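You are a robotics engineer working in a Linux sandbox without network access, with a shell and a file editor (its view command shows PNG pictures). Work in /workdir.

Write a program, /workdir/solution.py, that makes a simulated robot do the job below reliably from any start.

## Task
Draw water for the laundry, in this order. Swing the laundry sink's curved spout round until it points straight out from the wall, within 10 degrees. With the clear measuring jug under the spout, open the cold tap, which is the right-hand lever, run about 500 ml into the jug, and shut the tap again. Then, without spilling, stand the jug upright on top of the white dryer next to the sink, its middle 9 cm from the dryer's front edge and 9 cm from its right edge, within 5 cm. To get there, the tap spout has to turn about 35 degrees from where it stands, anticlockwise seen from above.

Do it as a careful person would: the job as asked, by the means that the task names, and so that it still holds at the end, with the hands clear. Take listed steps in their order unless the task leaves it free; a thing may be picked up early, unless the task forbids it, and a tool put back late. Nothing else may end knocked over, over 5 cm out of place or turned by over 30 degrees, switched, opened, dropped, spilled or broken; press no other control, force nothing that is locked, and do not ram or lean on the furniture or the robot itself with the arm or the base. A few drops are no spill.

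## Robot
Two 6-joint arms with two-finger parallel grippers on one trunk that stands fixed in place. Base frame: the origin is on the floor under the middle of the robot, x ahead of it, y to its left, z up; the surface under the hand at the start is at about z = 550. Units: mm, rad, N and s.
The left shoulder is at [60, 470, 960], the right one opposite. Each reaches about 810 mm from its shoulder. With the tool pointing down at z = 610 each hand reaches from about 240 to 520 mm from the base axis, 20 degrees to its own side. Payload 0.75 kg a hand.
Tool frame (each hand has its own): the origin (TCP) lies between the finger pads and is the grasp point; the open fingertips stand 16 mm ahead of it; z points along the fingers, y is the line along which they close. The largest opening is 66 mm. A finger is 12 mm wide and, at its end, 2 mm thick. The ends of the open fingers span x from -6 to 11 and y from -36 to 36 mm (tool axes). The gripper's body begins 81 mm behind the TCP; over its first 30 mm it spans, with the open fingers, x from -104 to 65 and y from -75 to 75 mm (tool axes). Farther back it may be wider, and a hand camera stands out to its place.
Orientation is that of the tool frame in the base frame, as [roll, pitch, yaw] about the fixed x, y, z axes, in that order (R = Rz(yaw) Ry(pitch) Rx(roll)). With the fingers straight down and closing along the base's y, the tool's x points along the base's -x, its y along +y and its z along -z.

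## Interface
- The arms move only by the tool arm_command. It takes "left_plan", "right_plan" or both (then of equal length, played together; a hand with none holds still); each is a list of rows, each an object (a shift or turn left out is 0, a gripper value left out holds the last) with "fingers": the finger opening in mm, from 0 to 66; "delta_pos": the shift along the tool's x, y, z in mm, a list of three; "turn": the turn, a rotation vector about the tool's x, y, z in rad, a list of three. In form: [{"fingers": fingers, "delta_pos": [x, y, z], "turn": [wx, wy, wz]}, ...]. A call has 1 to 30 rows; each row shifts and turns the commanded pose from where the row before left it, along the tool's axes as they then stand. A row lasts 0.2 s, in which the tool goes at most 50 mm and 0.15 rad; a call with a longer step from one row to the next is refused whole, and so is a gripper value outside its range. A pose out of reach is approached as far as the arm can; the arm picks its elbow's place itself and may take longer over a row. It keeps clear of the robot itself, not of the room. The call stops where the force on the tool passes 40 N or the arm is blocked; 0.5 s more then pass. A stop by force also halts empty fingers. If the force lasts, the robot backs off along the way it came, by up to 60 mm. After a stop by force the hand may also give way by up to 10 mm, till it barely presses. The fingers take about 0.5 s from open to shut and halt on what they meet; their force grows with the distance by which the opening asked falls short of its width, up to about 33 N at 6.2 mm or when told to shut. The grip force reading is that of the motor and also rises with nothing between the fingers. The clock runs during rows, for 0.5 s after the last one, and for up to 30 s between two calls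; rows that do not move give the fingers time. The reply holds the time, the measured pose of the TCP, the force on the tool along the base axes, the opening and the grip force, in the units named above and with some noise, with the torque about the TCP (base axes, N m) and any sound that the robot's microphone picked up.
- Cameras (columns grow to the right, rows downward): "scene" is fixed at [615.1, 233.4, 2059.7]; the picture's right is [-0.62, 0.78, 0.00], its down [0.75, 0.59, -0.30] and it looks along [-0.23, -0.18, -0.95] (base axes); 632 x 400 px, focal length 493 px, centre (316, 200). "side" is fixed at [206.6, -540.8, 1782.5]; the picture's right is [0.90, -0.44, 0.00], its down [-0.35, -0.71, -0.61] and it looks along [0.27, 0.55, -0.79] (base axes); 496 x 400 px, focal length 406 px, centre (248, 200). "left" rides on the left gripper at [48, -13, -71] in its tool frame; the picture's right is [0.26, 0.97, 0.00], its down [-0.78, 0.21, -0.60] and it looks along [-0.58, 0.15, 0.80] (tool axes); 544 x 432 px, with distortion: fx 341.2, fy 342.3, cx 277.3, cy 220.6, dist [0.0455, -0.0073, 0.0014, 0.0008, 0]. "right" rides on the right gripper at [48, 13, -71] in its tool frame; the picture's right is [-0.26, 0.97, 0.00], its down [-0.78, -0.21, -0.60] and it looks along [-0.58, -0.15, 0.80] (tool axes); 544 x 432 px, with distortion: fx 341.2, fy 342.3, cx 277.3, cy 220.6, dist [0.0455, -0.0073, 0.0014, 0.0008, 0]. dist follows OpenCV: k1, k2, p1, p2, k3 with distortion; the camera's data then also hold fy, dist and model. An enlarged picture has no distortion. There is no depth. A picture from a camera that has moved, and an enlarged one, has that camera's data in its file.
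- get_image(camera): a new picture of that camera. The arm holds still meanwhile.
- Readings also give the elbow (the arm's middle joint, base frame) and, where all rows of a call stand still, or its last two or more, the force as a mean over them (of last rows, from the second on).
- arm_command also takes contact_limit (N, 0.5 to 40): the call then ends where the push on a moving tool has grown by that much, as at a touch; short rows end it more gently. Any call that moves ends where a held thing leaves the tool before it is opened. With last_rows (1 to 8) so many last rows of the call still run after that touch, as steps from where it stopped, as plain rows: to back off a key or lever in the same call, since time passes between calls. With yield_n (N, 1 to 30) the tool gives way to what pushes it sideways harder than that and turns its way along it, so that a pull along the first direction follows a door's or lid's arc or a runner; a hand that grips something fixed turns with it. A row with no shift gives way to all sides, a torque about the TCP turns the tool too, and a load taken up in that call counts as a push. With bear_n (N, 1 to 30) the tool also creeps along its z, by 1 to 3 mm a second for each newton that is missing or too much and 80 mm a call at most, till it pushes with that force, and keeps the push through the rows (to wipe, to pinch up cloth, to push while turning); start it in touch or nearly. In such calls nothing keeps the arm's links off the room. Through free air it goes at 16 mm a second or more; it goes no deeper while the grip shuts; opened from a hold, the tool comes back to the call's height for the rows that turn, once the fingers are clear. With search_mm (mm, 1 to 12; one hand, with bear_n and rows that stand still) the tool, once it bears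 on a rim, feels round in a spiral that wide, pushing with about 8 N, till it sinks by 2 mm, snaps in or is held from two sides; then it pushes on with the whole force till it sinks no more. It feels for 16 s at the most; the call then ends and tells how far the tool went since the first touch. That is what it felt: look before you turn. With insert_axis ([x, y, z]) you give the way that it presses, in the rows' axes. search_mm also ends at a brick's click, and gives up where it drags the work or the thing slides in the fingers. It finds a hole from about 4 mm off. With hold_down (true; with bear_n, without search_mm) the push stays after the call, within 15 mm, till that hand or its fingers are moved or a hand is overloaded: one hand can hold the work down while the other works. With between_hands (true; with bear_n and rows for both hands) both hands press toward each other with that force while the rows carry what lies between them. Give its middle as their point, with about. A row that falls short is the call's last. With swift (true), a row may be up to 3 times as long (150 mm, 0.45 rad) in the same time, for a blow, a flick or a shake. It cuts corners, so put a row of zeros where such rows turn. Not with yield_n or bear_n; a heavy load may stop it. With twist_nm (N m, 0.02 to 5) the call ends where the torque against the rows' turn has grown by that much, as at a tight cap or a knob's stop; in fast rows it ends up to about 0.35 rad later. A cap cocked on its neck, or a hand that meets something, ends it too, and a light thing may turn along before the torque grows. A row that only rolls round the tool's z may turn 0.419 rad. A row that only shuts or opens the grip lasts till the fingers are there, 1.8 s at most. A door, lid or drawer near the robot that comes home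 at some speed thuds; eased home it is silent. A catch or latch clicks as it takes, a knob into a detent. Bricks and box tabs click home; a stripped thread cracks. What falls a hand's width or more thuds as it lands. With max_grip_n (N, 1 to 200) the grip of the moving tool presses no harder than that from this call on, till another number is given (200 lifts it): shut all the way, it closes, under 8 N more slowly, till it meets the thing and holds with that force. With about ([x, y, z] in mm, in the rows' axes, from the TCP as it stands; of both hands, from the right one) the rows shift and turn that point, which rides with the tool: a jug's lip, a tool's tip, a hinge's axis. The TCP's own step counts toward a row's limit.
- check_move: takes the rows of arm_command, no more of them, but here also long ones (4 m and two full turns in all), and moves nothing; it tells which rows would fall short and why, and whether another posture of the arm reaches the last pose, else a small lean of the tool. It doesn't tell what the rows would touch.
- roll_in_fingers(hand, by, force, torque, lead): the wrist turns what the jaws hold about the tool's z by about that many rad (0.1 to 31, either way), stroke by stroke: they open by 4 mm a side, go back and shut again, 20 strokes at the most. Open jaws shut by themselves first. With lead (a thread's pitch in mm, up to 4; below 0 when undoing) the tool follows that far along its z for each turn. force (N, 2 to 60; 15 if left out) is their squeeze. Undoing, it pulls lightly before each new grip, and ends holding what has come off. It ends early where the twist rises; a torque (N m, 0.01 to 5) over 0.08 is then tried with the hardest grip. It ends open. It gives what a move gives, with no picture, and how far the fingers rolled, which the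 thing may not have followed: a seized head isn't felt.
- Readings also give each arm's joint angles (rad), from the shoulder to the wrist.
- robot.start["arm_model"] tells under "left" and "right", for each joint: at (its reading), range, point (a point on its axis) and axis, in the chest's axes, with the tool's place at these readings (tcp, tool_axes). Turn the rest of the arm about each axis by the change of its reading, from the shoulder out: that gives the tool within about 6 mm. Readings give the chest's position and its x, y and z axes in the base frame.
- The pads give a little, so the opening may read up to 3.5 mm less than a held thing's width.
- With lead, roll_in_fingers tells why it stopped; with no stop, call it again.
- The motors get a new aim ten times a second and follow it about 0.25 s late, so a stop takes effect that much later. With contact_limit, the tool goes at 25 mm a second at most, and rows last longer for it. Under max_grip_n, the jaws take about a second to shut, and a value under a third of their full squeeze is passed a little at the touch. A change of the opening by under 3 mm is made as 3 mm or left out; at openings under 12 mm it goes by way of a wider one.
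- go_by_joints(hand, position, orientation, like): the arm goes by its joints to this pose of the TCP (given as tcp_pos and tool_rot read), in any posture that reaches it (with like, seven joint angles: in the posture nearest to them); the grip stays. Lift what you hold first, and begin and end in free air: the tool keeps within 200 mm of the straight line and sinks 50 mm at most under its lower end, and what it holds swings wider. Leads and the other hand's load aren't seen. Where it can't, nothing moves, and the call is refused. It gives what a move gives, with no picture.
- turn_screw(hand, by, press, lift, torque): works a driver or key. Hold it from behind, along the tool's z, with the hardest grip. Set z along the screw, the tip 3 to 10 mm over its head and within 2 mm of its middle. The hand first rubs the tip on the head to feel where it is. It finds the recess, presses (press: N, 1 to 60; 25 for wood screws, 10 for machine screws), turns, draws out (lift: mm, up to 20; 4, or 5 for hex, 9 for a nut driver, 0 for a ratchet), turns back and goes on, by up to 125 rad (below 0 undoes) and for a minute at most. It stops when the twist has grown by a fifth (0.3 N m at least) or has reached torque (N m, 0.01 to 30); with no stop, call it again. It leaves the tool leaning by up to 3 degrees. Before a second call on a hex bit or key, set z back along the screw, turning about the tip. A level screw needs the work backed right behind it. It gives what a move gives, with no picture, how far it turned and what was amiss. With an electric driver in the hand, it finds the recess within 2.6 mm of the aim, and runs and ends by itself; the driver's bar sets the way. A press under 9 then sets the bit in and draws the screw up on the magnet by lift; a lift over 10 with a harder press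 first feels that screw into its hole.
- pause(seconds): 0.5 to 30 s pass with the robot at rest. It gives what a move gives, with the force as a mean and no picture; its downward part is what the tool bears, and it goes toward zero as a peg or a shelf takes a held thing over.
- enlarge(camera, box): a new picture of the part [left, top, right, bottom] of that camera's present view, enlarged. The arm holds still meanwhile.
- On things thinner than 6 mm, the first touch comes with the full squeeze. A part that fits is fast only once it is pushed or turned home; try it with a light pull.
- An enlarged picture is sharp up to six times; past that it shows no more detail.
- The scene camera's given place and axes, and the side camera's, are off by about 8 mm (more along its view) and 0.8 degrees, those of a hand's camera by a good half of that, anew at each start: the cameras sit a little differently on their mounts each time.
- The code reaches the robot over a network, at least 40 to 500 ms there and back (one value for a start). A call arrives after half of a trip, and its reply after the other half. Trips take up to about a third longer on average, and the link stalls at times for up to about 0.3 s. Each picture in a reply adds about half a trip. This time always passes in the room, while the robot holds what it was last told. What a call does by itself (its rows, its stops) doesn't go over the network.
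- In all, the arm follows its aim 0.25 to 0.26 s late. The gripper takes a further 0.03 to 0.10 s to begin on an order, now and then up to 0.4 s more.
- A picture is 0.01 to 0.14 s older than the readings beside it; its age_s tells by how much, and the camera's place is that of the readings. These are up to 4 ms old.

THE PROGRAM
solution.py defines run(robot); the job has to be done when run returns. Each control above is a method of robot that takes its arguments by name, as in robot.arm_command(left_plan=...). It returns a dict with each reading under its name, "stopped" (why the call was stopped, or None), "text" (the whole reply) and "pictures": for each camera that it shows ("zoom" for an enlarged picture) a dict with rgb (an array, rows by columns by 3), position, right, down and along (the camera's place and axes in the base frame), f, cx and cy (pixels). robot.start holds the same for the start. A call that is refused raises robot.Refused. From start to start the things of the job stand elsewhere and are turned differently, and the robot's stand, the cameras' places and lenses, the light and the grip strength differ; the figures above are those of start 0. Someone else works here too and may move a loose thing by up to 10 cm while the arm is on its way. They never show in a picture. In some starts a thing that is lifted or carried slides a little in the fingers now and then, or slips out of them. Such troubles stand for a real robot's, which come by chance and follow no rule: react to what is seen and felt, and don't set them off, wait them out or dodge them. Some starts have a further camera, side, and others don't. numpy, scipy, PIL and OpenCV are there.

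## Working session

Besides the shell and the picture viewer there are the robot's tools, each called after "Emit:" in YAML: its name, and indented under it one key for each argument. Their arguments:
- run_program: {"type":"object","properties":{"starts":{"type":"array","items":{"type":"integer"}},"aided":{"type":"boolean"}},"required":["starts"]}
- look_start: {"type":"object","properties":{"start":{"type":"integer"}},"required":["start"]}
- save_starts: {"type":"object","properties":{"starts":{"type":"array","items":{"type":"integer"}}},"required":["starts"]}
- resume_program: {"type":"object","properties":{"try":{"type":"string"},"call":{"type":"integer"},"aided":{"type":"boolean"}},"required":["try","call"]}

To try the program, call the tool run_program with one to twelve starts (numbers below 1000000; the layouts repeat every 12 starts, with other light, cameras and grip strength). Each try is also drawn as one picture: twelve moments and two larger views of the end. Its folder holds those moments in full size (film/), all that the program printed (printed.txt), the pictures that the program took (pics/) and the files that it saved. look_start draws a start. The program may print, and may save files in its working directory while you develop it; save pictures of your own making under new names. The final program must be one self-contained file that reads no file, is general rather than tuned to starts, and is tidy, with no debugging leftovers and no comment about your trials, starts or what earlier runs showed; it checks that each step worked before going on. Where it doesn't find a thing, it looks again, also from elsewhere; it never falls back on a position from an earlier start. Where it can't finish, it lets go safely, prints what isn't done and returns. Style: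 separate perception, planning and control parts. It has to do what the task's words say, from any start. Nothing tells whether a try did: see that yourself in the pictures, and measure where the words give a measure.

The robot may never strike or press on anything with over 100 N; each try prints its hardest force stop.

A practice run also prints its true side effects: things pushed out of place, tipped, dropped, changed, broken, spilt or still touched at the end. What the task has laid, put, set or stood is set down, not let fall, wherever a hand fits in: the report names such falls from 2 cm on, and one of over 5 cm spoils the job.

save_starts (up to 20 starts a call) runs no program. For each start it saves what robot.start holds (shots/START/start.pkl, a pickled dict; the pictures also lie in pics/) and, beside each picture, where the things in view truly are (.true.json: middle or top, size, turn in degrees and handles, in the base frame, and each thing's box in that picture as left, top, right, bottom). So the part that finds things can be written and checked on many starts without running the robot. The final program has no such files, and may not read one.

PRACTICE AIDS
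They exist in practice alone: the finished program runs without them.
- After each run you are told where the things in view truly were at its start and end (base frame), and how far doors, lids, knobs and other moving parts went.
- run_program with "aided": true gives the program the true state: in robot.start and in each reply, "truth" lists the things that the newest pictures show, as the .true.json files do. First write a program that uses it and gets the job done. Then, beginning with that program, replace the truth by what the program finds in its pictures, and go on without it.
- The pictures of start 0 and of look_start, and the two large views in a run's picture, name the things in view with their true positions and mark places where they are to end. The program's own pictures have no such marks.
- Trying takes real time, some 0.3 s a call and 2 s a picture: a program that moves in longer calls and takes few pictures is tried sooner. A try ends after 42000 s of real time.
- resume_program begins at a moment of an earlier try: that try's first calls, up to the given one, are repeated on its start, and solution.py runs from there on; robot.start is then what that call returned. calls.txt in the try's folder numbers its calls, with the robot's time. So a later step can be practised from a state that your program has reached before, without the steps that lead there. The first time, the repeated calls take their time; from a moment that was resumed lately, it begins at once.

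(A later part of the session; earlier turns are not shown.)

```bash
cd /workdir; cat dev/src/60_job.py
```

```text
# --------------------------------------------------------------------------------------
# The job
# --------------------------------------------------------------------------------------

class Job:
    """The right hand does the work; the left one lends its camera."""

    SINK_SEEN, DRYER_SEEN, SPOUT_SEEN, LEVER_SEEN, JUG_SEEN = 0.25, 0.22, 0.4, 0.55, 0.27
    LEVER_STEP = radians(3)     # to a row; the lever resists haste
    VOLUME_SLACK = 35.0         # ml
    SPOT_SLACK = 44.0

    def __init__(self, robot):
        self.robot = robot
        self.arm, self.left = Arm(robot, "right"), Arm(robot, "left")
        self.eye, self.left_eye = Eye(robot, self.arm), Eye(robot, self.left)
        self.left_home, self.left_posted = self.left.pose(), False
        self.sink = self.dryer = self.spot = self.stream = self.jug = None
        self.seat = None            # of the hand on the jug, while it holds the handle
        self.lever_shut = None      # the angle at which the shut lever shows
        self.volume = 0.0
    def note(self, *what):  # dev
        pass  # dev

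    def picture(self, camera):
        return self.robot.get_image(camera=camera)["pictures"][camera]

    # Poses and moves that several steps share

    def over_sink(self):
        return radial_pose(self.arm.shoulder, self.sink.to_base(Sink.DRAIN), 330, 1130, radians(-5))

    def in_sink(self):
        return radial_pose(self.arm.shoulder, self.sink.to_base(Sink.DRAIN), 385, 860, 0.0)

    def before_lever(self):
        return radial_pose(self.arm.shoulder, self.sink.lever_point(0, 74), 400, 1000, radians(20))

    def facing_dryer(self):
        beside = self.sink.to_base([Sink.FRONT + 60, Sink.SIDE + 130, 0])
        return [radial_pose(self.arm.shoulder, beside, *post, 0.0) for post in DRYER_POSTS]

    def lead_round(self, pose_at, angle_at, target, step, tolerance):
        """Lead a gripped part round its pivot till the readings show it at the target."""
        arm = self.arm
        start = angle_at(arm.goal_pose()[0])
        lag = angle_at(pose_at(start)[0]) - start       # of the TCP behind the part
        way = np.sign(target + lag - start)
        for _ in range(6):
            left = way * (target + lag - angle_at(arm.pose()[0]))
            self.note("lead", np.degrees([left, lag]))
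            if left < tolerance:
                break
            turns = way * np.linspace(0, left, int(left / step) + 2)[1:]
            arm.through([pose_at(angle_at(arm.goal_pose()[0]) - lag + turn) for turn in turns])

    # The sink and the dryer

    def survey(self):
        self.calibrate(self.eye)
        self.calibrate(self.left_eye)
        self.sink = self.locate_sink()
        for pose in self.facing_dryer():
            self.arm.go(pose)
            view = self.eye.look(self.sink.landmarks)
            self.dryer, match = find_dryer(view, self.sink)
            if match > self.DRYER_SEEN:
                break
        else:
            raise Failure("the dryer was not found")
        self.spot = choose_spot(self.arm, view, self.dryer)
        self.note("dryer", self.sink.to_local(self.dryer.origin), match, self.dryer.to_local(self.spot))
        self.arm.go(self.over_sink())
        self.eye.look(self.sink.landmarks)

    def calibrate(self, eye):
        """Find a hand's fingers in its own picture, against another background if need be."""
        position, axes = eye.arm.pose()
        for turn in radians([0, 25, -25]):
            if turn:
                eye.arm.go((position, rot_z(turn) @ axes))
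            if eye.find_fingers(self.picture(eye.arm.hand)):
                return
        raise Failure(f"the {eye.arm.hand} hand's camera does not show its fingers")

    def locate_sink(self):
        """Find the sink with one camera and confirm it with the right hand's."""
        present = self.robot.start["pictures"]
        cameras = [name for name in ("scene", "side", "right") if name in present]
        for heading in (None, radians(25), radians(0)):
            if heading is not None:
                toward = self.arm.shoulder + rot_z(heading)[:, 0]
                self.arm.go(radial_pose(self.arm.shoulder, toward, 290, 1200, 0.0))
            for camera in cameras:
                sink, match = find_sink(self.picture(camera))
                self.note("sink", camera, match)
                if match > self.SINK_SEEN and self.eye.look(sink.landmarks).match:
                    return sink
        raise Failure("the sink was not found")

    # The spout

    def look_at_spout(self, expected):
        for distance in (200, 240, 170):
            self.arm.go(backed_off(spout_pose(self.sink, expected), distance))
            angle, score = find_angle(self.eye.look(), self.sink.spout_outline,
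                                      span(radians(70), radians(0.5)), 1.5)
            self.note("spout", np.degrees(angle), score)
            if score > self.SPOUT_SEEN:
                return angle
        raise Failure("the spout was not found")

    def swing_spout(self):
        arm, sink = self.arm, self.sink
        angle = self.look_at_spout(radians(-35))
        for _ in range(4):
            if abs(angle) < radians(4):
                break
            arm.line(backed_off(spout_pose(sink, angle), 70), 35)
            arm.line(spout_pose(sink, angle), 18)
            arm.grip(0, force=15)
            if arm.is_holding():
                self.lead_round(lambda to: spout_pose(sink, to), sink.spout_angle_at,
                                0.0, radians(3.5), radians(2))
            arm.grip(66)
            arm.line(backed_off(arm.pose(), 100), 30)
            angle = self.look_at_spout(0.0)
        if abs(angle) > radians(8):
            raise Failure("the spout would not stay straight")
        self.stream = sink.spout_point(angle, Sink.FLOOR)
        arm.go(self.over_sink())

    # The jug in the sink

    def post_left_camera(self):
        """From its post the left camera sees the sink's floor and the levers."""
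        if self.left_posted:
            return
        self.left_posted = True
        if self.left_eye.view is None:
            self.left_eye.errors[:3] = self.left.shift = self.arm.shift
        for index, post in enumerate(WATCH_POSTS):
            self.left.go(watch_pose(self.left.shoulder, self.stream, *post))
            match = self.left_eye.look(self.sink.landmarks).match
            self.note("left", match)
            if match and index:
                return
        raise Failure("the left hand's camera does not show the sink")

    def withdraw_left_camera(self):
        if self.left_posted:
            self.left.go(watch_pose(self.left.shoulder, self.stream, *WATCH_POSTS[0]))
            self.left.go(self.left_home)
            self.left_posted = False

    def look_for_jug(self, middle, half, eyes):
        if self.eye in eyes:
            self.eye.look(self.sink.landmarks)
        views = [eye.zoom(middle + 70 * UP, half + 100) for eye in eyes]
        jug, score = find_jug([view.hide(self.sink.drain_disc()) for view in views], middle, half)
        self.note("jug", jug, score)
        return jug if score > self.JUG_SEEN else None

    def locate_jug(self):
        """Search the sink's floor with both hands' cameras, from elsewhere if need be."""
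        self.post_left_camera()
        eyes, drain = (self.eye, self.left_eye), self.sink.to_base(Sink.DRAIN - UP)
        for pose, middle, half in ((None, self.stream, 170), (self.over_sink(), drain, 220),
                                   (self.in_sink(), drain, 220)):
            if pose is not None:
                self.arm.go(pose)
            rough = self.look_for_jug(middle, half, eyes)
            jug = rough and self.look_for_jug(rough.origin, 30, eyes)
            if jug:
                return jug
        raise Failure("the jug was not found standing in the sink")

    def jug_still_there(self):
        """A last look, with the right hand already close by."""
        now = self.look_for_jug(self.jug.origin, 25, [self.left_eye])
        return now is not None and np.linalg.norm(now.origin - self.jug.origin) < 10

    def shift_jug(self, target):
        """Pinch the jug's rim and bring it toward the target, just over the floor."""
        arm, jug = self.arm, self.jug
        hold, way = plan_shift(arm, self.sink, jug, target)
        self.note("pinch", hold[0], hold[1][:, 2], len(way))
        arm.go(raised(held(jug, hold), 60))
        if self.jug_still_there() and arm.line(held(jug, hold), 12):
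            arm.settle(3.0, 1)
            arm.grip(0)
            arm.weight, arm.weight_at = Jug.weight(self.volume), np.zeros(3)
            arm.through([raised(held(jug, hold), 7)]
                        + [raised(held(place, hold), 13) for place in way])
            self.note("shifted")
            arm.weight = 0.0
            arm.line(raised(held(way[-1], hold), -3), 4)
            self.note("down")
            arm.grip(66)
        arm.line(raised(arm.pose(), 65), 20)
        arm.go(self.in_sink())

    def centre_jug(self, slack=20.0, turn_slack=radians(14)):
        """Have the jug under the spout, with its handle toward the right shoulder."""
        target = Jug(*self.stream[:2], bearing(self.arm.shoulder - self.stream), Sink.FLOOR)
        self.jug = self.locate_jug()
        self.arm.go(self.in_sink())
        for _ in range(7):
            if (np.linalg.norm(self.jug.origin - target.origin) < slack
                    and abs(wrap(self.jug.yaw - target.yaw)) < turn_slack):
                return
            self.shift_jug(target)
            self.jug = self.locate_jug()
        raise Failure("the jug could not be set under the spout")

    # The water

    def lever_pose(self, angle):
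        return lever_pose(self.arm.shoulder, self.sink, angle)

    def turn_lever(self, angle, tolerance):
        self.lead_round(self.lever_pose, self.sink.lever_angle_at, angle, self.LEVER_STEP,
                        tolerance)

    def lever_angle(self):
        for _ in range(3):
            view = self.left_eye.zoom(self.sink.lever_point(radians(15), 45), 75)
            angle, score = find_angle(view, self.sink.lever_outline,
                                      radians(np.arange(-8, 85, 0.2)), 1.5)
            self.note("lever", np.degrees(angle), score)
            if score > self.LEVER_SEEN:
                return angle
            self.arm.line(backed_off(self.arm.goal_pose(), 30))
        raise Failure("the cold tap's lever was not seen")

    def gauge(self):
        volume = water_in(self.left_eye.zoom(self.jug.origin + 70 * UP, 115), self.jug)
        self.note("water", volume)
        return volume

    def watch_water(self, lead):
        """Return `lead` seconds before the level reaches the mark, or when it stops rising."""
        times, volumes = [], []
        while len(times) < 90:
            volumes.append(self.gauge())
            self.arm.wait()
            times.append(self.arm.clock)
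            if len(times) < 3:
                continue
            rate, start = theilslopes(volumes, times)[:2]
            wait = (VOLUME - start) / max(rate, 1.0) - times[-1] - lead
            if wait < 1.4:
                self.note("flow", rate, wait)
                if wait > 0.5:
                    self.arm.wait(max(wait - 0.7, 0.0))
                return
            if len(times) > 7 and np.median(volumes[-3:]) < np.median(volumes[-8:-5]) + 10:
                return

    def press_lever_home(self):
        """Push with the fingertips, which cannot draw the lever open, till it gives no more."""
        arm, beyond = self.arm, radians(1.8)
        angle = self.lever_angle() - self.lever_shut
        for _ in range(6):
            before, start = angle, max(angle, 0.0)
            clear = backed_off(press_pose(arm.shoulder, self.sink, start), 15)
            arm.go(clear)
            arm.grip(5)
            rows = int((start + beyond) / radians(0.8)) + 4
            angles = np.linspace(start + radians(3), -beyond, rows)
            at_stop = not arm.through([press_pose(arm.shoulder, self.sink, to) for to in angles])
            self.note("pressed", np.degrees(beyond))
            arm.line(clear, 12)
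            angle = self.lever_angle() - self.lever_shut
            if angle < radians(1.5) and (at_stop or max(angle, before - angle) < radians(0.7)):
                return
            beyond += 0.0 if at_stop else np.clip(angle, 0, radians(3)) + radians(0.6)
        if angle > radians(1.5):
            raise Failure("the cold tap would not shut")

    def run_water(self):
        """Open the cold tap, watch the jug fill and shut the tap again."""
        arm = self.arm
        arm.go(self.before_lever())
        arm.go(backed_off(self.lever_pose(0), 150))
        self.lever_shut = self.lever_angle()
        arm.line(backed_off(self.lever_pose(0), 45), 25, fingers=50)
        arm.line(self.lever_pose(0), 12)
        arm.settle()
        arm.grip(0)
        self.note("gripped")
        opening = radians(24 if VOLUME - self.volume > 150 else 12)
        try:
            if arm.is_holding() and self.jug_still_there():
                self.turn_lever(opening, radians(4))
                self.watch_water(1.0 + 0.5 * Arm.ROW_TIME * opening / self.LEVER_STEP)
        finally:
            self.turn_lever(radians(-1), radians(2))
            self.note("closed")
            arm.grip(40)
            arm.line(backed_off(arm.goal_pose(), 70), 24)
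            self.press_lever_home()
        arm.line(backed_off(self.lever_pose(0), 150), 25)
        arm.go(self.before_lever())
        arm.grip(66)

    def measure_water(self):
        self.arm.go(self.in_sink())
        self.jug = self.locate_jug()
        self.volume = np.median([self.gauge() for _ in range(3)])

    def fill_jug(self):
        for _ in range(4):
            if self.volume < VOLUME - self.VOLUME_SLACK:
                self.centre_jug()
                self.run_water()
                self.measure_water()
        if self.volume < VOLUME - self.VOLUME_SLACK:
            raise Failure(f"only {self.volume:.0f} ml ran into the jug")
        if self.volume > VOLUME + 2 * self.VOLUME_SLACK:
            print(f"Not as asked: {self.volume:.0f} ml ran into the jug.")

    # The full jug

    @contextmanager
    def minding_slips(self):
        """If the jug leaves the fingers, open the hand and go on to look for it."""
        try:
            yield
        except Failure:
            if self.arm.is_holding() or self.seat is None:
                raise
            print("The jug slipped out of the fingers.")
            self.let_go()

    def check_seat(self):
        if not self.arm.is_holding():
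            raise Failure("the jug slipped out of the fingers")
        view = self.eye.look()
        self.seat = find_seat(view, self.arm.pose(), self.arm.width, self.volume, self.seat)
        self.note("seat", np.degrees(self.seat.tilt), self.seat.height, find_seat.score)

    def take_jug(self):
        """Grip the handle and lift the jug a little. False if the jug was not there to take."""
        arm, pose = self.arm, held(self.jug, Seat().hold)
        arm.go(backed_off(pose, 75))
        if self.left_posted and not self.jug_still_there():
            return False
        arm.line(backed_off(pose, 12), 15)
        arm.settle()
        if not (arm.line(pose, 6) and 11 < arm.grip(0) < 18):
            self.let_go()
            return False
        self.withdraw_left_camera()
        self.seat = Seat()
        arm.weight = Jug.weight(self.volume)
        arm.weight_at = (45 * UP - self.seat.hold[0]) @ self.seat.hold[1]
        arm.line(raised(pose, 40), 4)
        self.check_seat()
        return True

    def carry_to(self, place, step=25.0):
        """One leg of the way, and a look at how the jug sits in the fingers."""
        arm = self.arm
        if not arm.line(carry_pose(arm.shoulder, place, self.seat), step) and arm.is_holding():
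            with suppress(Failure):
                arm.go(carry_pose(arm.shoulder, drawn_in(arm.shoulder, place, 10), self.seat))
        self.check_seat()

    def stand_jug(self, place):
        """Lower the jug, and let go once the surface bears it."""
        arm = self.arm
        arm.line(carry_pose(arm.shoulder, place + 6 * UP, self.seat), 4)
        self.note("lower")
        arm.weight = 0.0
        for depth in (3, 3, 10, 18, 26, 34):
            lowered = arm.line(carry_pose(arm.shoulder, place - depth * UP, self.seat, sag=0), 6, 7)
            self.note("rest")
            if lowered and arm.pose()[0][2] > arm.goal_pose()[0][2] - 4:
                break
        self.let_go()

    def let_go(self):
        self.seat, self.arm.weight = None, 0.0
        self.arm.grip(66)
        self.note("released")
        self.arm.line(backed_off(self.arm.goal_pose(), 80), 16)

    def locate_jug_on_dryer(self):
        for pose in self.facing_dryer():
            self.arm.go(pose)
            jug = self.look_for_jug(self.spot, 80, [self.eye])
            if jug:
                return jug
        raise Failure("the jug was not seen standing on the dryer")

    def lift_out_of_sink(self):
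        """A jug that slides or slips before it is out of the sink is taken anew."""
        arm = self.arm
        for attempt in range(6):
            if attempt or np.linalg.norm(self.jug.origin - self.stream) > 30:
                self.measure_water()
                self.fill_jug()
                self.centre_jug(35.0, radians(25))
            low, high = way_out_of_sink(arm.shoulder, self.jug.origin)
            allowed_slide = 14.0 * (1 + attempt)
            with self.minding_slips():
                if not self.take_jug():
                    continue
                if self.seat.slide() < allowed_slide:
                    self.carry_to(low)
                if self.seat.slide() < allowed_slide:
                    arm.go(carry_pose(arm.shoulder, high, self.seat))
                    self.check_seat()
                    return high
                self.carry_to(self.jug.origin + HOVER * UP, 15)
                self.stand_jug(self.jug.origin)
        raise Failure("the handle gave no firm hold")

    def deliver_jug(self):
        way = way_to_spot(self.arm.shoulder, self.lift_out_of_sink(), self.spot)
        with self.minding_slips():
            for place in way:
                self.carry_to(place)
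            self.stand_jug(self.spot)
        for retries in (3, 2, 1, 0):
            self.jug = self.locate_jug_on_dryer()
            miss = max(np.linalg.norm(self.jug.to_base([[0, 0, 0], [Jug.MIDDLE, 0, 0]])
                                      - self.dryer.asked_spot(), axis=1))
            self.note("placed", miss)
            if miss < self.SPOT_SLACK:
                self.arm.go(self.over_sink())
                return
            with self.minding_slips():
                if retries and self.take_jug():
                    self.carry_to(way[-1], 12)
                    self.stand_jug(self.spot)
        raise Failure(f"the jug stands {miss:.0f} mm from its place")

    # When a step fails

    def give_up(self):
        """Stand a held jug on the nearer surface, let go and draw both hands back."""
        arm = self.arm
        if self.seat and arm.is_holding():
            place = self.seat.jug_pose(arm.pose())[0]
            if self.sink.to_local(place)[1] > Sink.SIDE - 100:
                self.carry_to(self.spot + HOVER * UP)
                self.stand_jug(self.spot)
            else:
                self.carry_to(way_out_of_sink(arm.shoulder, self.stream)[0])
                self.carry_to(self.stream + HOVER * UP)
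                self.stand_jug(self.stream)
        else:
            self.let_go()
        if self.sink:
            arm.go(self.over_sink())
            self.withdraw_left_camera()


def run(robot):
    job = Job(robot)
    do(robot, job)  # dev
def do(robot, job):  # dev
    steps = [("find the sink and the dryer", job.survey),
             ("swing the spout straight out", job.swing_spout),
             (f"run {VOLUME:.0f} ml into the jug and shut the tap", job.fill_jug),
             ("stand the jug in its place on the dryer", job.deliver_jug)]
    for index, (_, step) in enumerate(steps):
        job.note(step.__name__)
        try:
            step()
        except (Failure, robot.Refused) as trouble:
            print(f"Stopped: {trouble}. Not done:", "; ".join(name for name, _ in steps[index:]))
            with suppress(Failure, robot.Refused):
                job.give_up()
            return
    print(f"Done: the jug stands on the dryer with about {job.volume:.0f} ml in it.")
```

```bash
cd /workdir; cat dev/src/50_control.py dev/src/00_head.py dev/src/10_geometry.py
```

```text
# --------------------------------------------------------------------------------------
# Control
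# --------------------------------------------------------------------------------------

class Arm:
    """One arm, commanded in true poses: it allows for joint errors, friction and load."""

    STIFFNESS = np.array([80.0, 185.0, 320.0, 40.0, 110.0, 20.0])        # N m per rad
    FRICTION = radians([0.15, 1.05, 0.55, 0.25, 0.28, 0.3])              # dead band, each way
    DROOP = radians([0.0, 1.0, 0.25, 0.0, 0.06, 0.0])
    MAX_ROWS, ROW_TIME = 30, 0.2

    def __init__(self, robot, hand):
        self.robot, self.hand = robot, hand
        self.chain = Chain(robot.start, hand)
        self.shift = np.zeros(3)            # true place of the arm's foot less the given one
        self.offset = np.zeros(6)           # true joints less the readings
        self.trim = np.zeros(6)             # what the aim has to add beyond the modelled lead
        self.heading = np.zeros(6)          # the way each joint last moved
        self.weight, self.weight_at = 0.0, np.zeros(3)      # the load, placed in the tool frame
        self.borne = 0.0                    # as much of it as the aim allows for so far
        self._note(robot.start)
        self.aim = self.chain.pose(self.read)       # the commanded pose
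        self.goal = self.read.copy()                # the readings that it is meant to give

    def _note(self, reply):
        self.reply = reply
        self.read = np.array(reply[f"{self.hand}_joint angles"])[Chain.JOINTS]
        self.width = reply[f"{self.hand}_gripper_width"]
        self.force = np.array(reply[f"{self.hand}_wrist_force"])
        self.clock = reply["clock"]

    @property
    def joints(self):
        return self.read + self.offset

    @property
    def shoulder(self):
        return self.chain.shoulder + self.shift

    def pose(self, q=None):
        position, axes = self.chain.pose(self.joints if q is None else q)
        return position + self.shift, axes

    def goal_pose(self):
        return self.pose(self.goal + self.offset)

    def solve(self, position, axes, near=None):
        q = self.chain.solve(position - self.shift, axes, self.joints if near is None else near)
        if q is None:
            raise Failure(f"the {self.hand} arm cannot reach {np.round(position)}")
        return q

    def _aim_for(self, goal):
        """The pose to command so that the soft joints come to rest at `goal`."""
        step = goal - self.goal
        moves = np.abs(step) > radians(0.04)
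        self.heading[moves] = np.sign(step[moves])
        self.goal = goal
        self.borne += np.clip(self.weight - self.borne, -1, 1)
        position, axes = self.chain.pose(goal)
        lever = self.chain.jacobian(goal, position + axes @ self.weight_at)[2] / 1000
        return self.chain.pose(goal + self.FRICTION * self.heading - self.DROOP + self.trim
                               + self.borne * lever / self.STIFFNESS)

    def _rows_to(self, aim):
        (start, start_axes), (end, end_axes) = self.aim, aim
        turn = to_rotvec(start_axes.T @ end_axes)
        count = int(max(np.linalg.norm(end - start) / 48, np.linalg.norm(turn) / 0.14)) + 1
        self.aim = aim
        return [{"delta_pos": ((end - start) / count @ start_axes
                               @ from_rotvec(turn * i / count)).tolist(),
                 "turn": (turn / count).tolist()} for i in range(count)]

    def _start_anew(self):
        """After a stop the commanded pose is the measured one."""
        self.aim, self.goal = self.chain.pose(self.read), self.read.copy()
        self.heading[:] = self.trim[:] = self.borne = 0

    def _send(self, rows, **options):
        for first in range(0, len(rows), self.MAX_ROWS):
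            plan = {f"{self.hand}_plan": rows[first:first + self.MAX_ROWS]}
            self._note(self.robot.arm_command(**plan, **options))
            if self.reply["stopped"] or "out of reach" in self.reply["text"]:
                self._start_anew()
                return False
        return True

    def follow(self, path, fingers=None, **options):
        """Play true joint angles, one to a row. False if the arm was stopped."""
        rows = [row for q in path for row in self._rows_to(self._aim_for(q - self.offset))]
        if fingers is not None:
            rows[0]["fingers"] = fingers
        return self._send(rows, **options)

    def through(self, poses, **options):
        path = [self.goal + self.offset]
        for position, axes in poses:
            path.append(self.solve(position, axes, path[-1]))
        return self.follow(path[1:], **options)

    def line(self, pose, step=25.0, least_rows=1, **options):
        """Move the TCP along a straight line, `step` mm to a row at the most."""
        position, axes = pose
        start, start_axes = self.goal_pose()
        turn = to_rotvec(axes @ start_axes.T)
        length = max(np.linalg.norm(position - start), 250 * np.linalg.norm(turn))
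        count = max(int(length / step) + 1, least_rows)
        return self.through([(start + (position - start) * s, from_rotvec(turn * s) @ start_axes)
                             for s in np.arange(1, count + 1) / count], **options)

    def go(self, pose):
        """Swing by the joints through free air, to the posture with the least rolled wrist."""
        self.trim[:], self.borne, before = 0, self.weight, self.goal
        position, axes = aim = self._aim_for(self.solve(*pose, np.zeros(6)) - self.offset)
        like = np.zeros(7)
        like[Chain.JOINTS] = self.goal
        try:
            self._note(self.robot.go_by_joints(
                hand=self.hand, position=position.tolist(), like=like.tolist(),
                orientation=Rotation.from_matrix(axes).as_euler("xyz").tolist()))
            self.aim = aim
        except self.robot.Refused:
            self.follow(np.linspace(before, self.goal, 20)[1:] + self.offset)
        if self.reply["stopped"]:
            self._start_anew()
            raise Failure(f"the {self.hand} arm met something on its way")

    def miss(self):
        return np.linalg.norm(self.chain.pose(self.goal)[0] - self.chain.pose(self.read)[0])

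    def settle(self, tolerance=2.0, tries=2):
        """Take out what is left between the goal and the readings."""
        for _ in range(tries):
            if self.miss() < tolerance:
                break
            error = self.goal - self.read
            off = np.abs(error) > radians(0.1)
            self.trim[off] += error[off]
            self.heading[off] = np.sign(error[off])
            self.follow([self.goal + self.offset])

    def grip(self, opening, force=200):
        self._send([{"fingers": opening}, {}], max_grip_n=force)
        return self.width

    def is_holding(self):
        """Whether the shut fingers have a handle, a lever or a pipe between them."""
        return self.width > 6

    def wait(self, seconds=0.0):
        """Stand still for a moment, which also renews the readings."""
        self._send([{}] * (1 + int(seconds / self.ROW_TIME)))
"""Draw half a litre of cold water into the measuring jug and stand the jug on the dryer.

Lengths are in mm, angles in rad, and places in the robot's base frame unless said otherwise.
"""

from contextlib import contextmanager, suppress

import cv2
import numpy as np
from numpy import radians
from scipy.spatial.transform import Rotation
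from scipy.stats import theilslopes

VOLUME = 500.0              # ml
SPOT_FROM_EDGES = 90.0      # of the jug's middle, from the dryer's front and right edges
# --------------------------------------------------------------------------------------
# Geometry
# --------------------------------------------------------------------------------------

UP = np.array([0.0, 0.0, 1.0])
FINGERTIP = 16.0            # ahead of the TCP


class Failure(Exception):
    """A step of the job that cannot be finished."""


def unit(vector):
    vector = np.asarray(vector, float)
    return vector / np.linalg.norm(vector, axis=-1, keepdims=True)


def wrap(angle):
    return (angle + np.pi) % (2 * np.pi) - np.pi


def rot_x(angle):
    c, s = np.cos(angle), np.sin(angle)
    return np.array([[1, 0, 0], [0, c, -s], [0, s, c]])


def rot_y(angle):
    c, s = np.cos(angle), np.sin(angle)
    return np.array([[c, 0, s], [0, 1, 0], [-s, 0, c]])


def rot_z(angle):
    c, s = np.cos(angle), np.sin(angle)
    return np.array([[c, -s, 0], [s, c, 0], [0, 0, 1]])


def from_rotvec(vector):
    return Rotation.from_rotvec(vector).as_matrix()


def to_rotvec(matrix):
    return Rotation.from_matrix(matrix).as_rotvec()


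def tool_axes(heading, tilt, roll=0.0):
    """Fingers leaning by `tilt` from straight down toward `heading`."""
    return rot_z(heading) @ rot_y(np.pi - tilt) @ rot_z(roll)


def bearing(vector):
    return np.arctan2(vector[1], vector[0])


class Frame:
    """An upright frame: a place and a turn about the vertical."""

    def __init__(self, x, y, yaw=0.0, z=0.0):
        self.origin = np.array([x, y, z], float)
        self.yaw = float(wrap(yaw))
        self.axes = rot_z(yaw)

    def to_base(self, points):
        return np.asarray(points, float) @ self.axes.T + self.origin

    def to_local(self, points):
        return (np.asarray(points, float) - self.origin) @ self.axes

    def vector(self):
        return np.array([self.origin[0], self.origin[1], self.yaw])


class Chain:
    """Kinematics of one arm: waist, shoulder and elbow, then a roll-pitch-roll wrist."""

    JOINTS = [0, 1, 3, 4, 5, 6]

    def __init__(self, start, hand):
        model = start["arm_model"][hand]
        at = np.array(model["at"])[self.JOINTS]
        points = np.array(model["point"])[self.JOINTS]
        self.sense = np.sign(model["axis"][0][2])
        self.limits = np.array(model["range"])[self.JOINTS]
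        self.shoulder = points[1] + start["chest position"]
        self.upper = (points[2] - points[1]) @ rot_z(self.sense * at[0]) @ rot_y(at[1])
        self.forearm = np.linalg.norm(points[4] - points[2])
        self.hand = np.linalg.norm(model["tcp"] - points[4])

    def links(self, q):
        """Elbow, wrist, TCP, the tool's axes and the six joint axes."""
        waist = rot_z(self.sense * q[0])
        fore = waist @ rot_y(q[1] + q[2])
        rolled = fore @ rot_z(self.sense * q[3])
        axes = rolled @ rot_y(q[4]) @ rot_z(self.sense * q[5])
        elbow = self.shoulder + waist @ rot_y(q[1]) @ self.upper
        wrist = elbow + self.forearm * fore[:, 2]
        joint_axes = np.array([self.sense * UP, waist[:, 1], waist[:, 1],
                               self.sense * fore[:, 2], rolled[:, 1], self.sense * axes[:, 2]])
        return elbow, wrist, wrist + self.hand * axes[:, 2], axes, joint_axes

    def pose(self, q):
        return self.links(q)[2:4]

    def jacobian(self, q, point):
        """Shift of a point that rides on the tool, and the tool's turn, per joint."""
        elbow, wrist, _, _, joint_axes = self.links(q)
        pivots = np.array([self.shoulder, self.shoulder, elbow, wrist, wrist, wrist])
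        return np.vstack([np.cross(joint_axes, point - pivots).T, joint_axes.T])

    def stretch(self, position, axes):
        """Distance from the shoulder to the wrist."""
        return np.linalg.norm(position - self.hand * axes[:, 2] - self.shoulder)

    def solve(self, position, axes, near=None):
        """Elbow-up joints for a pose, the wrist nearest to `near`; None if out of reach."""
        reach = position - self.hand * axes[:, 2] - self.shoulder
        span, upper = np.linalg.norm(reach), np.linalg.norm(self.upper)
        cosine = (span ** 2 - upper ** 2 - self.forearm ** 2) / (2 * upper * self.forearm)
        if abs(cosine) >= 1:
            return None
        bend = np.arccos(cosine)
        lean = np.arccos(reach[2] / span) - np.arctan2(self.forearm * np.sin(bend),
                                                       upper + self.forearm * cosine)
        crank = np.arctan2(self.upper[0], self.upper[2])
        wrist = (rot_z(bearing(reach)) @ rot_y(lean + bend)).T @ axes
        near = np.zeros(6) if near is None else near
        options = []
        for side in (1, -1):
            pitch = side * np.arccos(np.clip(wrist[2, 2], -1, 1))
            roll = bearing(side * wrist[:, 2]) if abs(pitch) > 1e-3 else self.sense * near[3]
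            twist = bearing(((rot_z(roll) @ rot_y(pitch)).T @ wrist)[:, 0])
            q = np.array([bearing(reach), lean - crank, bend + crank, roll, pitch, twist])
            q[[0, 3, 5]] *= self.sense
            if np.all((q > self.limits[:, 0] + 0.04) & (q < self.limits[:, 1] - 0.04)):
                options.append(q)
        return min(options, key=lambda q: np.abs(q - near)[3:].sum(), default=None)
```

```bash
cd /workdir; cat dev/src/30_things.py; cat dev/src/40_eyes.py
```

```text
# --------------------------------------------------------------------------------------
# Perception: the things of the job
# --------------------------------------------------------------------------------------

class Sink(Frame):
    """The sink, as a frame under the tap's pivot with x toward the wall."""

    FLOOR, RIM = 551.0, 860.0
    FRONT, BACK, SIDE, WALL = -545.0, -54.7, 280.4, 8.5     # outside of the rim, its width
    FLOOR_FRONT, FLOOR_BACK, FLOOR_SIDE = -505.0, -87.0, 255.0
    LEDGE_BACK, LEDGE_SIDE = 52.0, 277.6
    DRAIN = np.array([-269.0, 0.0, 552.0])
    SPOUT_REACH, SPOUT_KNEE, OUTLET = 190.0, 1114.0, 1061.0
    LEVER_HUB, LEVER_LENGTH = 910.0, 87.0

    @classmethod
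    def outline(cls):
        def rim(inset):
            corners = [(cls.BACK - 38, cls.SIDE - 38), (cls.FRONT + 38, cls.SIDE - 38),
                       (cls.FRONT + 38, 38 - cls.SIDE), (cls.BACK - 38, 38 - cls.SIDE)]
            return np.vstack([arc(x, y, cls.RIM, 38 - inset, i * np.pi / 2, (i + 1) * np.pi / 2, 7)
                              for i, (x, y) in enumerate(corners)])

        inner = rim(cls.WALL)
        ledge = [[x, y * cls.LEDGE_SIDE, cls.RIM] for x, y in
                 ((-42, -1), (cls.LEDGE_BACK, -1), (cls.LEDGE_BACK, 1), (-42, 1))]
        return (Outline.path(rim(0), 16, 1) + Outline.path(np.vstack([inner, inner[0]]), 16, -1)
                + Outline.path(ledge, 16, 1) + Outline.path(arc(*cls.DRAIN, 30.2), 6, -1)
                + Outline.path(arc(*cls.DRAIN, 20.4), 8, 1))

    def in_sight(self, eye, points):
        """Which points the sink's own walls do not hide from an eye."""
        eye, points = self.to_local(eye), self.to_local(points)
        low = points[:, 2] < self.RIM - 20
        if eye[2] < self.RIM + 20:
            return low
        share = (self.RIM - points[:, 2:]) / (eye[2] - points[:, 2:])
        x, y, _ = (points + share * (eye - points)).T
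        return ~low | ((x > self.FRONT + self.WALL) & (x < self.BACK)
                       & (np.abs(y) < self.SIDE - self.WALL))

    def landmarks(self, eye):
        outline = self.outline().placed(self.origin, self.axes)
        return outline.only(self.in_sight(eye, outline.points))

    def drain_disc(self):
        return self.to_base(arc(*self.DRAIN, 47))

    def clearance(self, points):
        """The least gap between points and the sink's inner walls."""
        x, y, z = self.to_local(points).T
        front, back, side = (np.interp(z, [self.FLOOR, self.RIM], limits) for limits in (
            (self.FLOOR_FRONT, self.FRONT + self.WALL), (self.FLOOR_BACK, self.BACK - self.WALL),
            (self.FLOOR_SIDE, self.SIDE - self.WALL)))
        return np.min([x - front, back - x, side - np.abs(y)])

    def spout_point(self, angle, height):
        """On the line through the outlet; the angle is 0 when the spout points straight out."""
        return self.to_base(rot_z(angle) @ [-self.SPOUT_REACH, 0, height])

    def spout_angle_at(self, point):
        return bearing(-self.to_local(point))

    def spout_outline(self, eye, angle):
        bend = self.SPOUT_REACH / 2
        arch = arc(-bend, self.SPOUT_KNEE, 0, bend, 0.6, np.pi, 20)[:, [0, 2, 1]]
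        axes = self.axes @ rot_z(angle)
        return tube(np.vstack([arch, [-self.SPOUT_REACH, 0, self.OUTLET]]),
                    (eye - self.origin) @ axes, 8, 10.5, 10.5).placed(self.origin, axes)

    def lever_point(self, angle, radius):
        """On the cold lever, which is shut at angle 0 and opens away from the wall."""
        return self.to_base([-radius * np.sin(angle), -60.7 - 0.184 * radius,
                             self.LEVER_HUB + radius * np.cos(angle)])

    def lever_angle_at(self, point):
        x, _, z = self.to_local(point)
        return np.arctan2(-x, z - self.LEVER_HUB)

    def lever_outline(self, eye, angle):
        ends = [self.lever_point(angle, radius) for radius in (25, self.LEVER_LENGTH - 2)]
        return tube(ends, eye, 3, 5, 5)


def find_angle(view, outline_at, angles, blur):
    """The angle at which a turning part shows best, and how well."""
    scores = [view.score(outline_at(view.position, angle), blur) for angle in angles]
    return angles[np.argmax(scores)], max(scores)


def find_upright(view, outline, xs, ys, yaws, blur):
    """The places of a grid where an outline shows best, the best first."""
    places = grid(xs, ys, yaws)
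    scores = scan(view, outline, places * [1, 1, 0], from_rotvec(places * [0, 0, 1]), blur)
    return places[np.argsort(-scores)]


def find_sink(picture):
    """The sink in the picture of a fixed camera, with the quality of the match."""
    view, outline = View(picture), Sink.outline()
    sparse = outline.only(np.arange(len(outline.points)) % 2 == 0)
    rough = find_upright(view, sparse, 800 + span(160, 10), -250 + span(250, 10),
                         span(radians(16), radians(2)), 2.0)[0]

    def model(place, guess):
        frame, guessed = Sink(*place), Sink(*guess)
        points = guessed.to_base(outline.points)
        keep = view.shows(points) & guessed.in_sight(view.position, points)
        return [(view, outline.only(keep).placed(frame.origin, frame.axes))]

    place, _, match = refine(model, rough, rough, np.diag([15, 15, radians(2)]) ** 2)
    return Sink(*place), match


class Jug(Frame):
    """The jug, as a frame in the middle of its base with x toward its handle."""

    HEIGHT, TOP_RADIUS, FOOT_RADIUS, WALL, BOTTOM = 145.5, 59.7, 50.0, 2.5, 4.0
    LIP, LIP_WIDTH = 12.0, 0.31
    HANDLE = np.array([[62, 0, 134], [84, 0, 134], [92, 0, 130], [96, 0, 121], [94, 0, 36]])
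    SCALE = np.array([5.5, 22.5, 38.1, 53.7, 68.4, 82.5, 96.2, 109.7, 122.5])
    VOLUMES = 125.0 * np.arange(len(SCALE))     # ml at these marks
    MIDDLE = 13.5                               # from the axis, if the handle counts too

    @classmethod
    def radius(cls, height):
        return cls.FOOT_RADIUS + (cls.TOP_RADIUS - cls.FOOT_RADIUS) * height / cls.HEIGHT

    @staticmethod
    def weight(volume):
        return 1.3 + 0.00981 * volume

    @classmethod
    def body(cls, eye, lip=0.0):
        rim = arc(0, 0, cls.HEIGHT, cls.TOP_RADIUS, count=97)
        bulge = lip * np.exp(-(np.linspace(-np.pi, np.pi, 97) / cls.LIP_WIDTH) ** 2)
        rim[:, :2] *= 1 + bulge[:, None] / cls.TOP_RADIUS
        outline = Outline.path(rim, 6) + Outline.path(arc(0, 0, cls.BOTTOM, cls.FOOT_RADIUS), 9)
        half = np.arccos(min(cls.radius(eye[2]) / np.hypot(*eye[:2]), 1.0))
        for angle in bearing(eye) + np.array([half, -half]):
            ends = np.array([[cls.radius(height), 0, height] for height in (10.0, 130.0)])
            outline += Outline.path(ends @ rot_z(angle).T, 8)
        return outline

    @classmethod
    def from_handle(cls, eye):
        """What an eye close behind the handle sees."""
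        body = cls.body(eye, cls.LIP)
        root = arc(0, 0, 0, 1, count=25)[:, [2, 0, 1]] * [0, 11, 4.3] + [58.5, 0, 132]
        return (body.only(body.points[:, 2] > 2 * cls.BOTTOM) + Outline.path(root, 2.5)
                + tube(cls.HANDLE[-2:] - [1, 0, 0], eye, 5, 11.3, 4.5))

    def outline(self, eye):
        eye = self.to_local(eye)
        outline = self.body(eye, self.LIP) + tube(self.HANDLE, eye, 6, 12, 4.5)
        for index, height in enumerate(self.SCALE[1:]):
            ends = radians([-111, -94 if index % 2 else -102])
            outline += Outline.path(arc(0, 0, height, self.radius(height), *ends, 4), 4)
        return outline.placed(self.origin, self.axes)


def fit_jug(views, jug, reaches=(7, 5, 4, 3, 2)):
    """Refine a jug's place; returns it with the match in the parts that are in sight."""
    height = jug.origin[2]

    def model(place, guess):
        return [(view, Jug(*place, height).outline(view.position).only(
            view.shows(Jug(*guess, height).outline(view.position).points))) for view in views]

    place, _, match = refine(model, jug.vector(), jug.vector(),
                             np.diag([6, 6, radians(8)]) ** 2, reaches)
    return Jug(*place, height), match


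def jug_score(views, jug, blur):
    return np.mean([view.score(jug.outline(view.position), blur) for view in views])


def find_jug(views, middle, half):
    """The upright jug within `half` of a point of the surface it stands on, and its score."""
    places = middle + grid(span(half, 3.0), span(half, 3.0), [0.0])
    scores = np.zeros(len(places))
    blurs = [1.5 * view.focal[0] / np.linalg.norm(middle - view.position) for view in views]
    for view, blur in zip(views, blurs):
        eye = view.position - middle
        body = Jug.body(np.array([np.hypot(*eye[:2]), 0, eye[2]]))
        facing = np.outer(bearing((view.position - places).T), UP)
        scores += scan(view, body, places, from_rotvec(facing), blur)
    found = []
    for _ in range(3):
        x, y, z = place = places[scores.argmax()]
        scores[np.linalg.norm(places - place, axis=1) < 12] = -np.inf
        turned = [Jug(x, y, yaw, z) for yaw in radians(np.arange(0, 360, 4))]
        jug = max(turned, key=lambda jug: jug_score(views, jug, np.mean(blurs)))
        found.append(fit_jug(views, jug)[0])
    return max(((jug, jug_score(views, jug, 0.0)) for jug in found), key=lambda pair: pair[1])


def water_in(view, jug):
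    """Millilitres in the jug, from the blue-green disc of the water's surface; 0 if none shows."""
    heights, tint = np.arange(Jug.BOTTOM, Jug.HEIGHT - 5, 0.5), view.tint()

    def round_edge(margin):
        rings = [arc(0, 0, height, Jug.radius(height) - Jug.WALL + margin) for height in heights]
        return sample(tint, view.project(jug.to_base(rings)))

    contrast = np.clip(round_edge(-3) - round_edge(3), -0.05, 0.05).mean(axis=1)
    if contrast.max() < 0.015:
        return 0.0
    return np.interp(heights[contrast.argmax()], Jug.SCALE, Jug.VOLUMES)


class Seat:
    """How the hand sits on the jug: across its handle, with the fingertips propped on its wall.

    `tilt` is the angle between the fingers and the jug's axis, `height` that of the fingertips.
    The rest is the small play of the jug between the fingers.
    """

    TILT, HEIGHT = radians(45), 82.0
    REACH = 39.0                # from the wall out to the pinch on the handle
    PLAY = np.array([radians(3), 3.0, 2.0, 2.0, radians(1.5), radians(2)])

    def __init__(self, tilt=TILT, height=HEIGHT, gap=0.0, side=0.0, roll=0.0, yaw=0.0):
        self.tilt, self.height = tilt, height
        axes = rot_z(yaw) @ rot_x(roll) @ tool_axes(np.pi, tilt)
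        tips = np.array([Jug.radius(height) - 1 + gap, side, height])
        self.hold = tips - FINGERTIP * axes[:, 2], axes

    def jug_pose(self, tool):
        axes = tool[1] @ self.hold[1].T
        return tool[0] - axes @ self.hold[0], axes

    def slide(self):
        """How far the jug has moved in the fingers from a fresh grip."""
        return max(80 * (self.tilt - self.TILT), self.height - self.HEIGHT)


def find_seat(view, tool, opening, volume, last):
    """The hand's seat on the jug, from its own camera.

    The water's edge, which stays level, tells how far the jug has sunk in the fingers; the
    jug's outline tells how much of that is tilt. It takes clear evidence to leave `last`, and
    more if the jug would have risen, or done anything but swing about the pinch.
    """
    finger = np.array([[-3, -1, 17], [10, -1, 17], [-3, 3, 17], [10, 3, 17],
                       [-26, 2, -55], [24, 2, -55], [-26, 42, -55], [24, 42, -55]])
    for side in (1, -1):
        view.hide((finger + [0, opening / 2, 0]) * [1, side, 1] @ tool[1].T + tool[0])
    level = np.interp(volume, Jug.VOLUMES, Jug.SCALE)
    water = Outline.path(arc(0, 0, 0, Jug.radius(level) - Jug.WALL), 4)
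    origin, axes = last.jug_pose(tool)
    body, tint = Jug.from_handle((view.position - origin) @ axes), view.tint()

    def outline(seat):
        origin, axes = Seat(*seat).jug_pose(tool)
        return body.placed(origin, axes) + water.placed(origin + level * axes[:, 2], np.eye(3))

    def model(seat, guess):
        return [(view, outline(seat).only(view.shows(outline(guess).points)))]

    def scores_of(seats, blur):
        origins, axes = map(np.array, zip(*(Seat(*seat).jug_pose(tool) for seat in seats)))
        pixels, inward = view.trace(water.points + (origins + level * axes[:, :, 2])[:, None],
                                    water.tangents)
        inside, outside = pixels + inward, pixels - 6 * inward
        seen = (sample(view.free, inside) > 0.9) & (sample(view.free, outside) > 0.9)
        contrast = np.clip((sample(tint, inside) - sample(tint, outside)) / 0.04, -1, 1)
        edge = (view.evidence(pixels, inward, blur=blur) + 0.5 * contrast * seen).mean(axis=1)
        turned, sunk = Jug.FOOT_RADIUS * (seats[:, 0] - last.tilt), seats[:, 1] - last.height
        crept = sunk + Seat.REACH * (1 / np.tan(seats[:, 0]) - 1 / np.tan(last.tilt))
        unlikely = (np.tanh(np.hypot(turned, sunk) / 14) + (crept / 12) ** 2
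                    + np.tanh(np.maximum(-turned - sunk - 4, 0) / 8))
        return scan(view, body, origins, axes, blur) + 0.6 * edge - 0.055 * unlikely

    seats = grid(radians(np.arange(42, 100, 2.0)), np.arange(76, 132, 1.5))
    scores, starts = scores_of(seats, 2.5), [[last.tilt, last.height]]
    for _ in range(6):
        starts.append(seats[scores.argmax()])
        scores[np.all(np.abs(seats - starts[-1]) < [radians(5), 5], axis=1)] = -np.inf
    found = np.array([refine(model, start, start, np.diag(Seat.PLAY ** 2), (9, 6, 4, 3, 2))[0]
                      for start in np.pad(starts, ((0, 0), (0, 4)))])
    scores = scores_of(found, 0.0)
    DBG[:]=zip(scores,found)  # dev
    find_seat.score = scores.max()  # dev
    return Seat(*found[scores.argmax(), :2])
DBG=[]  # dev


class Dryer(Frame):
    """The dryer, as a frame in the front right corner of its top."""

    TOP = 850.0
    EDGES = (Outline.path([[0, 420, 0], [0, 10, 0]], 10, 1)
             + Outline.path([[10, 0, 0], [480, 0, 0]], 10, 1))

    def outline(self):
        return self.EDGES.placed(self.origin, self.axes)

    def asked_spot(self):
        return self.to_base([SPOT_FROM_EDGES, SPOT_FROM_EDGES, 0])


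def find_dryer(view, sink):
    """The dryer to the left of the sink, with the quality of the match.

    Its front shows many edges side by side; that of the top is the one with none just inside it.
    """
    xs, ys = Sink.FRONT + span(100, 2.0), Sink.SIDE + 140 + span(110, 2.0)
    corners = sink.to_base(grid(xs, ys, [Dryer.TOP]))
    candidates = []
    for yaw in sink.yaw + span(radians(6), radians(0.5)):
        edges = Dryer(0, 0, yaw).outline()
        shown = view.evidence(*view.trace(edges.points + corners[:, None], edges.tangents),
                              edges.light).reshape(len(xs), len(ys), -1)
        scores = 0.0
        for axis in (0, 1):
            edge = shown[..., np.abs(edges.tangents[:, axis]) < 0.5].mean(axis=2)
            inside = np.max([np.roll(edge, -steps, axis) for steps in range(3, 13)], axis=0)
            scores = scores + (edge - 1.5 * np.maximum(inside, 0)) / 2
        candidates.append((scores.max(), *corners[scores.argmax(), :2], yaw))
    match, *place = max(candidates)
    return Dryer(*place, Dryer.TOP), match


def clutter(view, spots, radius):
    """For each spot of a plain top, the share of the disc round it that shows texture or edges."""
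    detail = np.abs(smooth(view.grey, 1.0) - smooth(view.grey, 2.0))
    disc = grid(span(radius, 3.0), span(radius, 3.0), [0.0])
    disc = disc[np.linalg.norm(disc, axis=1) < radius]
    return (sample(detail, view.project(spots[:, None] + disc)) > 0.012).mean(axis=1)
# --------------------------------------------------------------------------------------
# Perception: where the cameras and the hands truly are
# --------------------------------------------------------------------------------------

def as_seen(outline, view, error):
    """Move an outline so that the view shows it as a camera that is off by `error` would."""
    return outline.placed(-view.position - error[:3], np.eye(3)).placed(
        view.position, from_rotvec(-error[3:]))


def register(view, outline, covariance):
    """Error of a camera's pose (shift, turn), found from an outline of known place."""
    turn_spread = np.sqrt(np.trace(covariance[3:, 3:]) / 3)
    start = np.zeros(6)
    if turn_spread > radians(0.5):
        rays = outline.placed(-view.position, np.eye(3))
        rays = rays.only(unit(rays.points) @ view.axes[:, 2] > 0.5)
        half = 3.5 * turn_spread
        turns = grid(span(half, radians(0.6)), span(half, radians(0.6)),
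                     span(half, radians(1.4))) @ view.axes.T
        if len(rays.points):
            origins = np.tile(view.position, (len(turns), 1))
            start[3:] = turns[scan(view, rays, origins, from_rotvec(-turns), 2.5).argmax()]

    def model(error, guess):
        return [(view, as_seen(outline, view, error).only(
            view.shows(as_seen(outline, view, guess).points)))]

    return refine(model, start, np.zeros(6), covariance, (7, 6, 4, 3, 3, 2, 2))


def finger_outline():
    """The ends of the open fingers as the hand's camera sees them, in the tool frame."""
    def finger(side):
        upper, lower = np.array([8.5, 33.0 * side, 15.6]), np.array([-1.7, 33.0 * side, 15.6])
        outer = upper + [0, side, 0]
        return (Outline.path([outer + [5.8, 14.0 * side, -30], outer], 2.5, -side)
                + Outline.path([upper, lower], 1.3, -side)
                + Outline.path([lower, lower + [-10.3, 2.7 * side, -30]], 2.5, -side))

    return finger(1) + finger(-1)


def mask_fingers(view):
    """Leave out the dark shapes that reach in from the lower border of a hand's picture."""
    level = np.log(30 + 0.33 * np.percentile(view.rgb.mean(axis=2), 80))
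    dark = cv2.morphologyEx((smooth(view.grey, 1.5) < level).astype(np.uint8), cv2.MORPH_OPEN,
                            np.ones((5, 5), np.uint8))
    labels = cv2.connectedComponents(dark)[1]
    third = view.size[1] // 3
    fingers = np.isin(labels, np.r_[labels[-1], labels[third:, 0], labels[third:, -1]]) & (dark > 0)
    view.free = 1 - cv2.dilate(fingers.astype(np.float32), np.ones((9, 9), np.uint8))


class Eye:
    """A hand's camera. Each look at the sink also teaches it the errors of its arm.

    The errors are a shift of the arm's foot, an offset of each joint and the camera's seat
    on the gripper; a Kalman filter keeps them and hands the first two to the arm.
    """

    SPREAD = np.r_[20, 20, 3,
                   radians([1.2, 0.8, 0.8, 2.2, 1.0, 2.2]),
                   [4.5] * 3, radians([0.3] * 3)]
    PER_PICTURE = np.r_[[1.5] * 3, radians([0.25] * 3)]
    GOOD_MATCH = 0.45

    def __init__(self, robot, arm):
        self.robot, self.arm = robot, arm
        self.errors, self.covariance = np.zeros(15), np.diag(self.SPREAD ** 2)
        self.residue = np.zeros(6)      # what the newest picture showed beyond the filter
        self.view = None

    def _effect(self, view, of_arm=True):
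        """Shift and turn of the camera for each of the errors."""
        effect = np.zeros((6, 15))
        effect[:3, 9:12] = effect[3:, 12:] = self.arm.chain.pose(self.arm.read)[1]
        if of_arm:
            effect[:3, :3] = np.eye(3)
            effect[:, 3:9] = self.arm.chain.jacobian(self.arm.read, view.position)
        return effect

    def _learn(self, effect, expected, error, left):
        gain = self.covariance @ effect.T @ np.linalg.inv(expected)
        self.errors = self.errors + gain @ error
        self.covariance = self.covariance - gain @ (expected - left) @ gain.T
        self.arm.shift, self.arm.offset = self.errors[:3], self.errors[3:9]
        return error - effect @ gain @ error

    def _place(self, view):
        view.move(self._effect(view) @ self.errors + self.residue)
        return view

    def find_fingers(self, picture):
        """Learn the camera's seat from where the open fingers show."""
        view = View(picture)
        position, axes = self.arm.chain.pose(self.arm.read)
        fingers = finger_outline().placed(position, axes)
        shifts = grid(span(13, 1.0), span(13, 1.0), span(13.5, 1.5))
        scores = view.evidence(*view.trace(fingers.points - shifts[:, None], fingers.tangents),
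                               fingers.light, blur=2.5).mean(axis=1)
        effect = self._effect(view, of_arm=False)
        expected = effect @ self.covariance @ effect.T + np.diag((self.PER_PICTURE / 3) ** 2)
        error, left, match = refine(lambda error, _: [(view, as_seen(fingers, view, error))],
                                    np.r_[shifts[scores.argmax()], 0, 0, 0], np.zeros(6),
                                    expected, (8, 6, 4, 3, 2))
        if match > 0.7:
            self._learn(effect, expected, error, left)
        return match > 0.7

    def take(self, picture, landmarks=None):
        """Place a picture truly; `landmarks(eye position)` gives the outline to check it by."""
        view = View(picture)
        mask_fingers(view)
        self.residue, effect = np.zeros(6), self._effect(view)
        self._place(view)
        view.match = 0.0
        if landmarks is not None:
            expected = effect @ self.covariance @ effect.T + np.diag(self.PER_PICTURE ** 2)
            error, left, view.match = register(view, landmarks(view.position), expected)
            if view.match > self.GOOD_MATCH and error @ np.linalg.solve(expected, error) < 40:
                self.residue = self._learn(effect, expected, error, left)
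                view.move(error)
            else:
                view.match = 0.0
        self.view = view
        return view

    def look(self, landmarks=None):
        hand = self.arm.hand
        return self.take(self.robot.get_image(camera=hand)["pictures"][hand], landmarks)

    def zoom(self, point, half_height):
        """An enlarged picture round a point, from where the last look was taken."""
        view = self.view
        depth = max((point - view.position) @ view.axes[:, 2], 50.0)
        share = half_height * view.focal[1] / depth / view.size[1]
        half = np.clip(share, 1 / 12, 1 / 2) * view.size
        middle = np.clip(view.project(point), half, view.size - half)
        box = np.r_[np.ceil(middle - half), np.floor(middle + half)].astype(int).tolist()
        return self.take_zoom(self.robot.enlarge(camera=self.arm.hand, box=box)["pictures"]["zoom"])

    def take_zoom(self, picture):
        close = self._place(View(picture))
        rows, columns = np.indices(close.grey.shape)
        rays = (np.dstack([columns, rows]) - close.centre) / close.focal
        close.free = sample(self.view.free, self.view.centre + self.view.focal * rays)
        return close
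```

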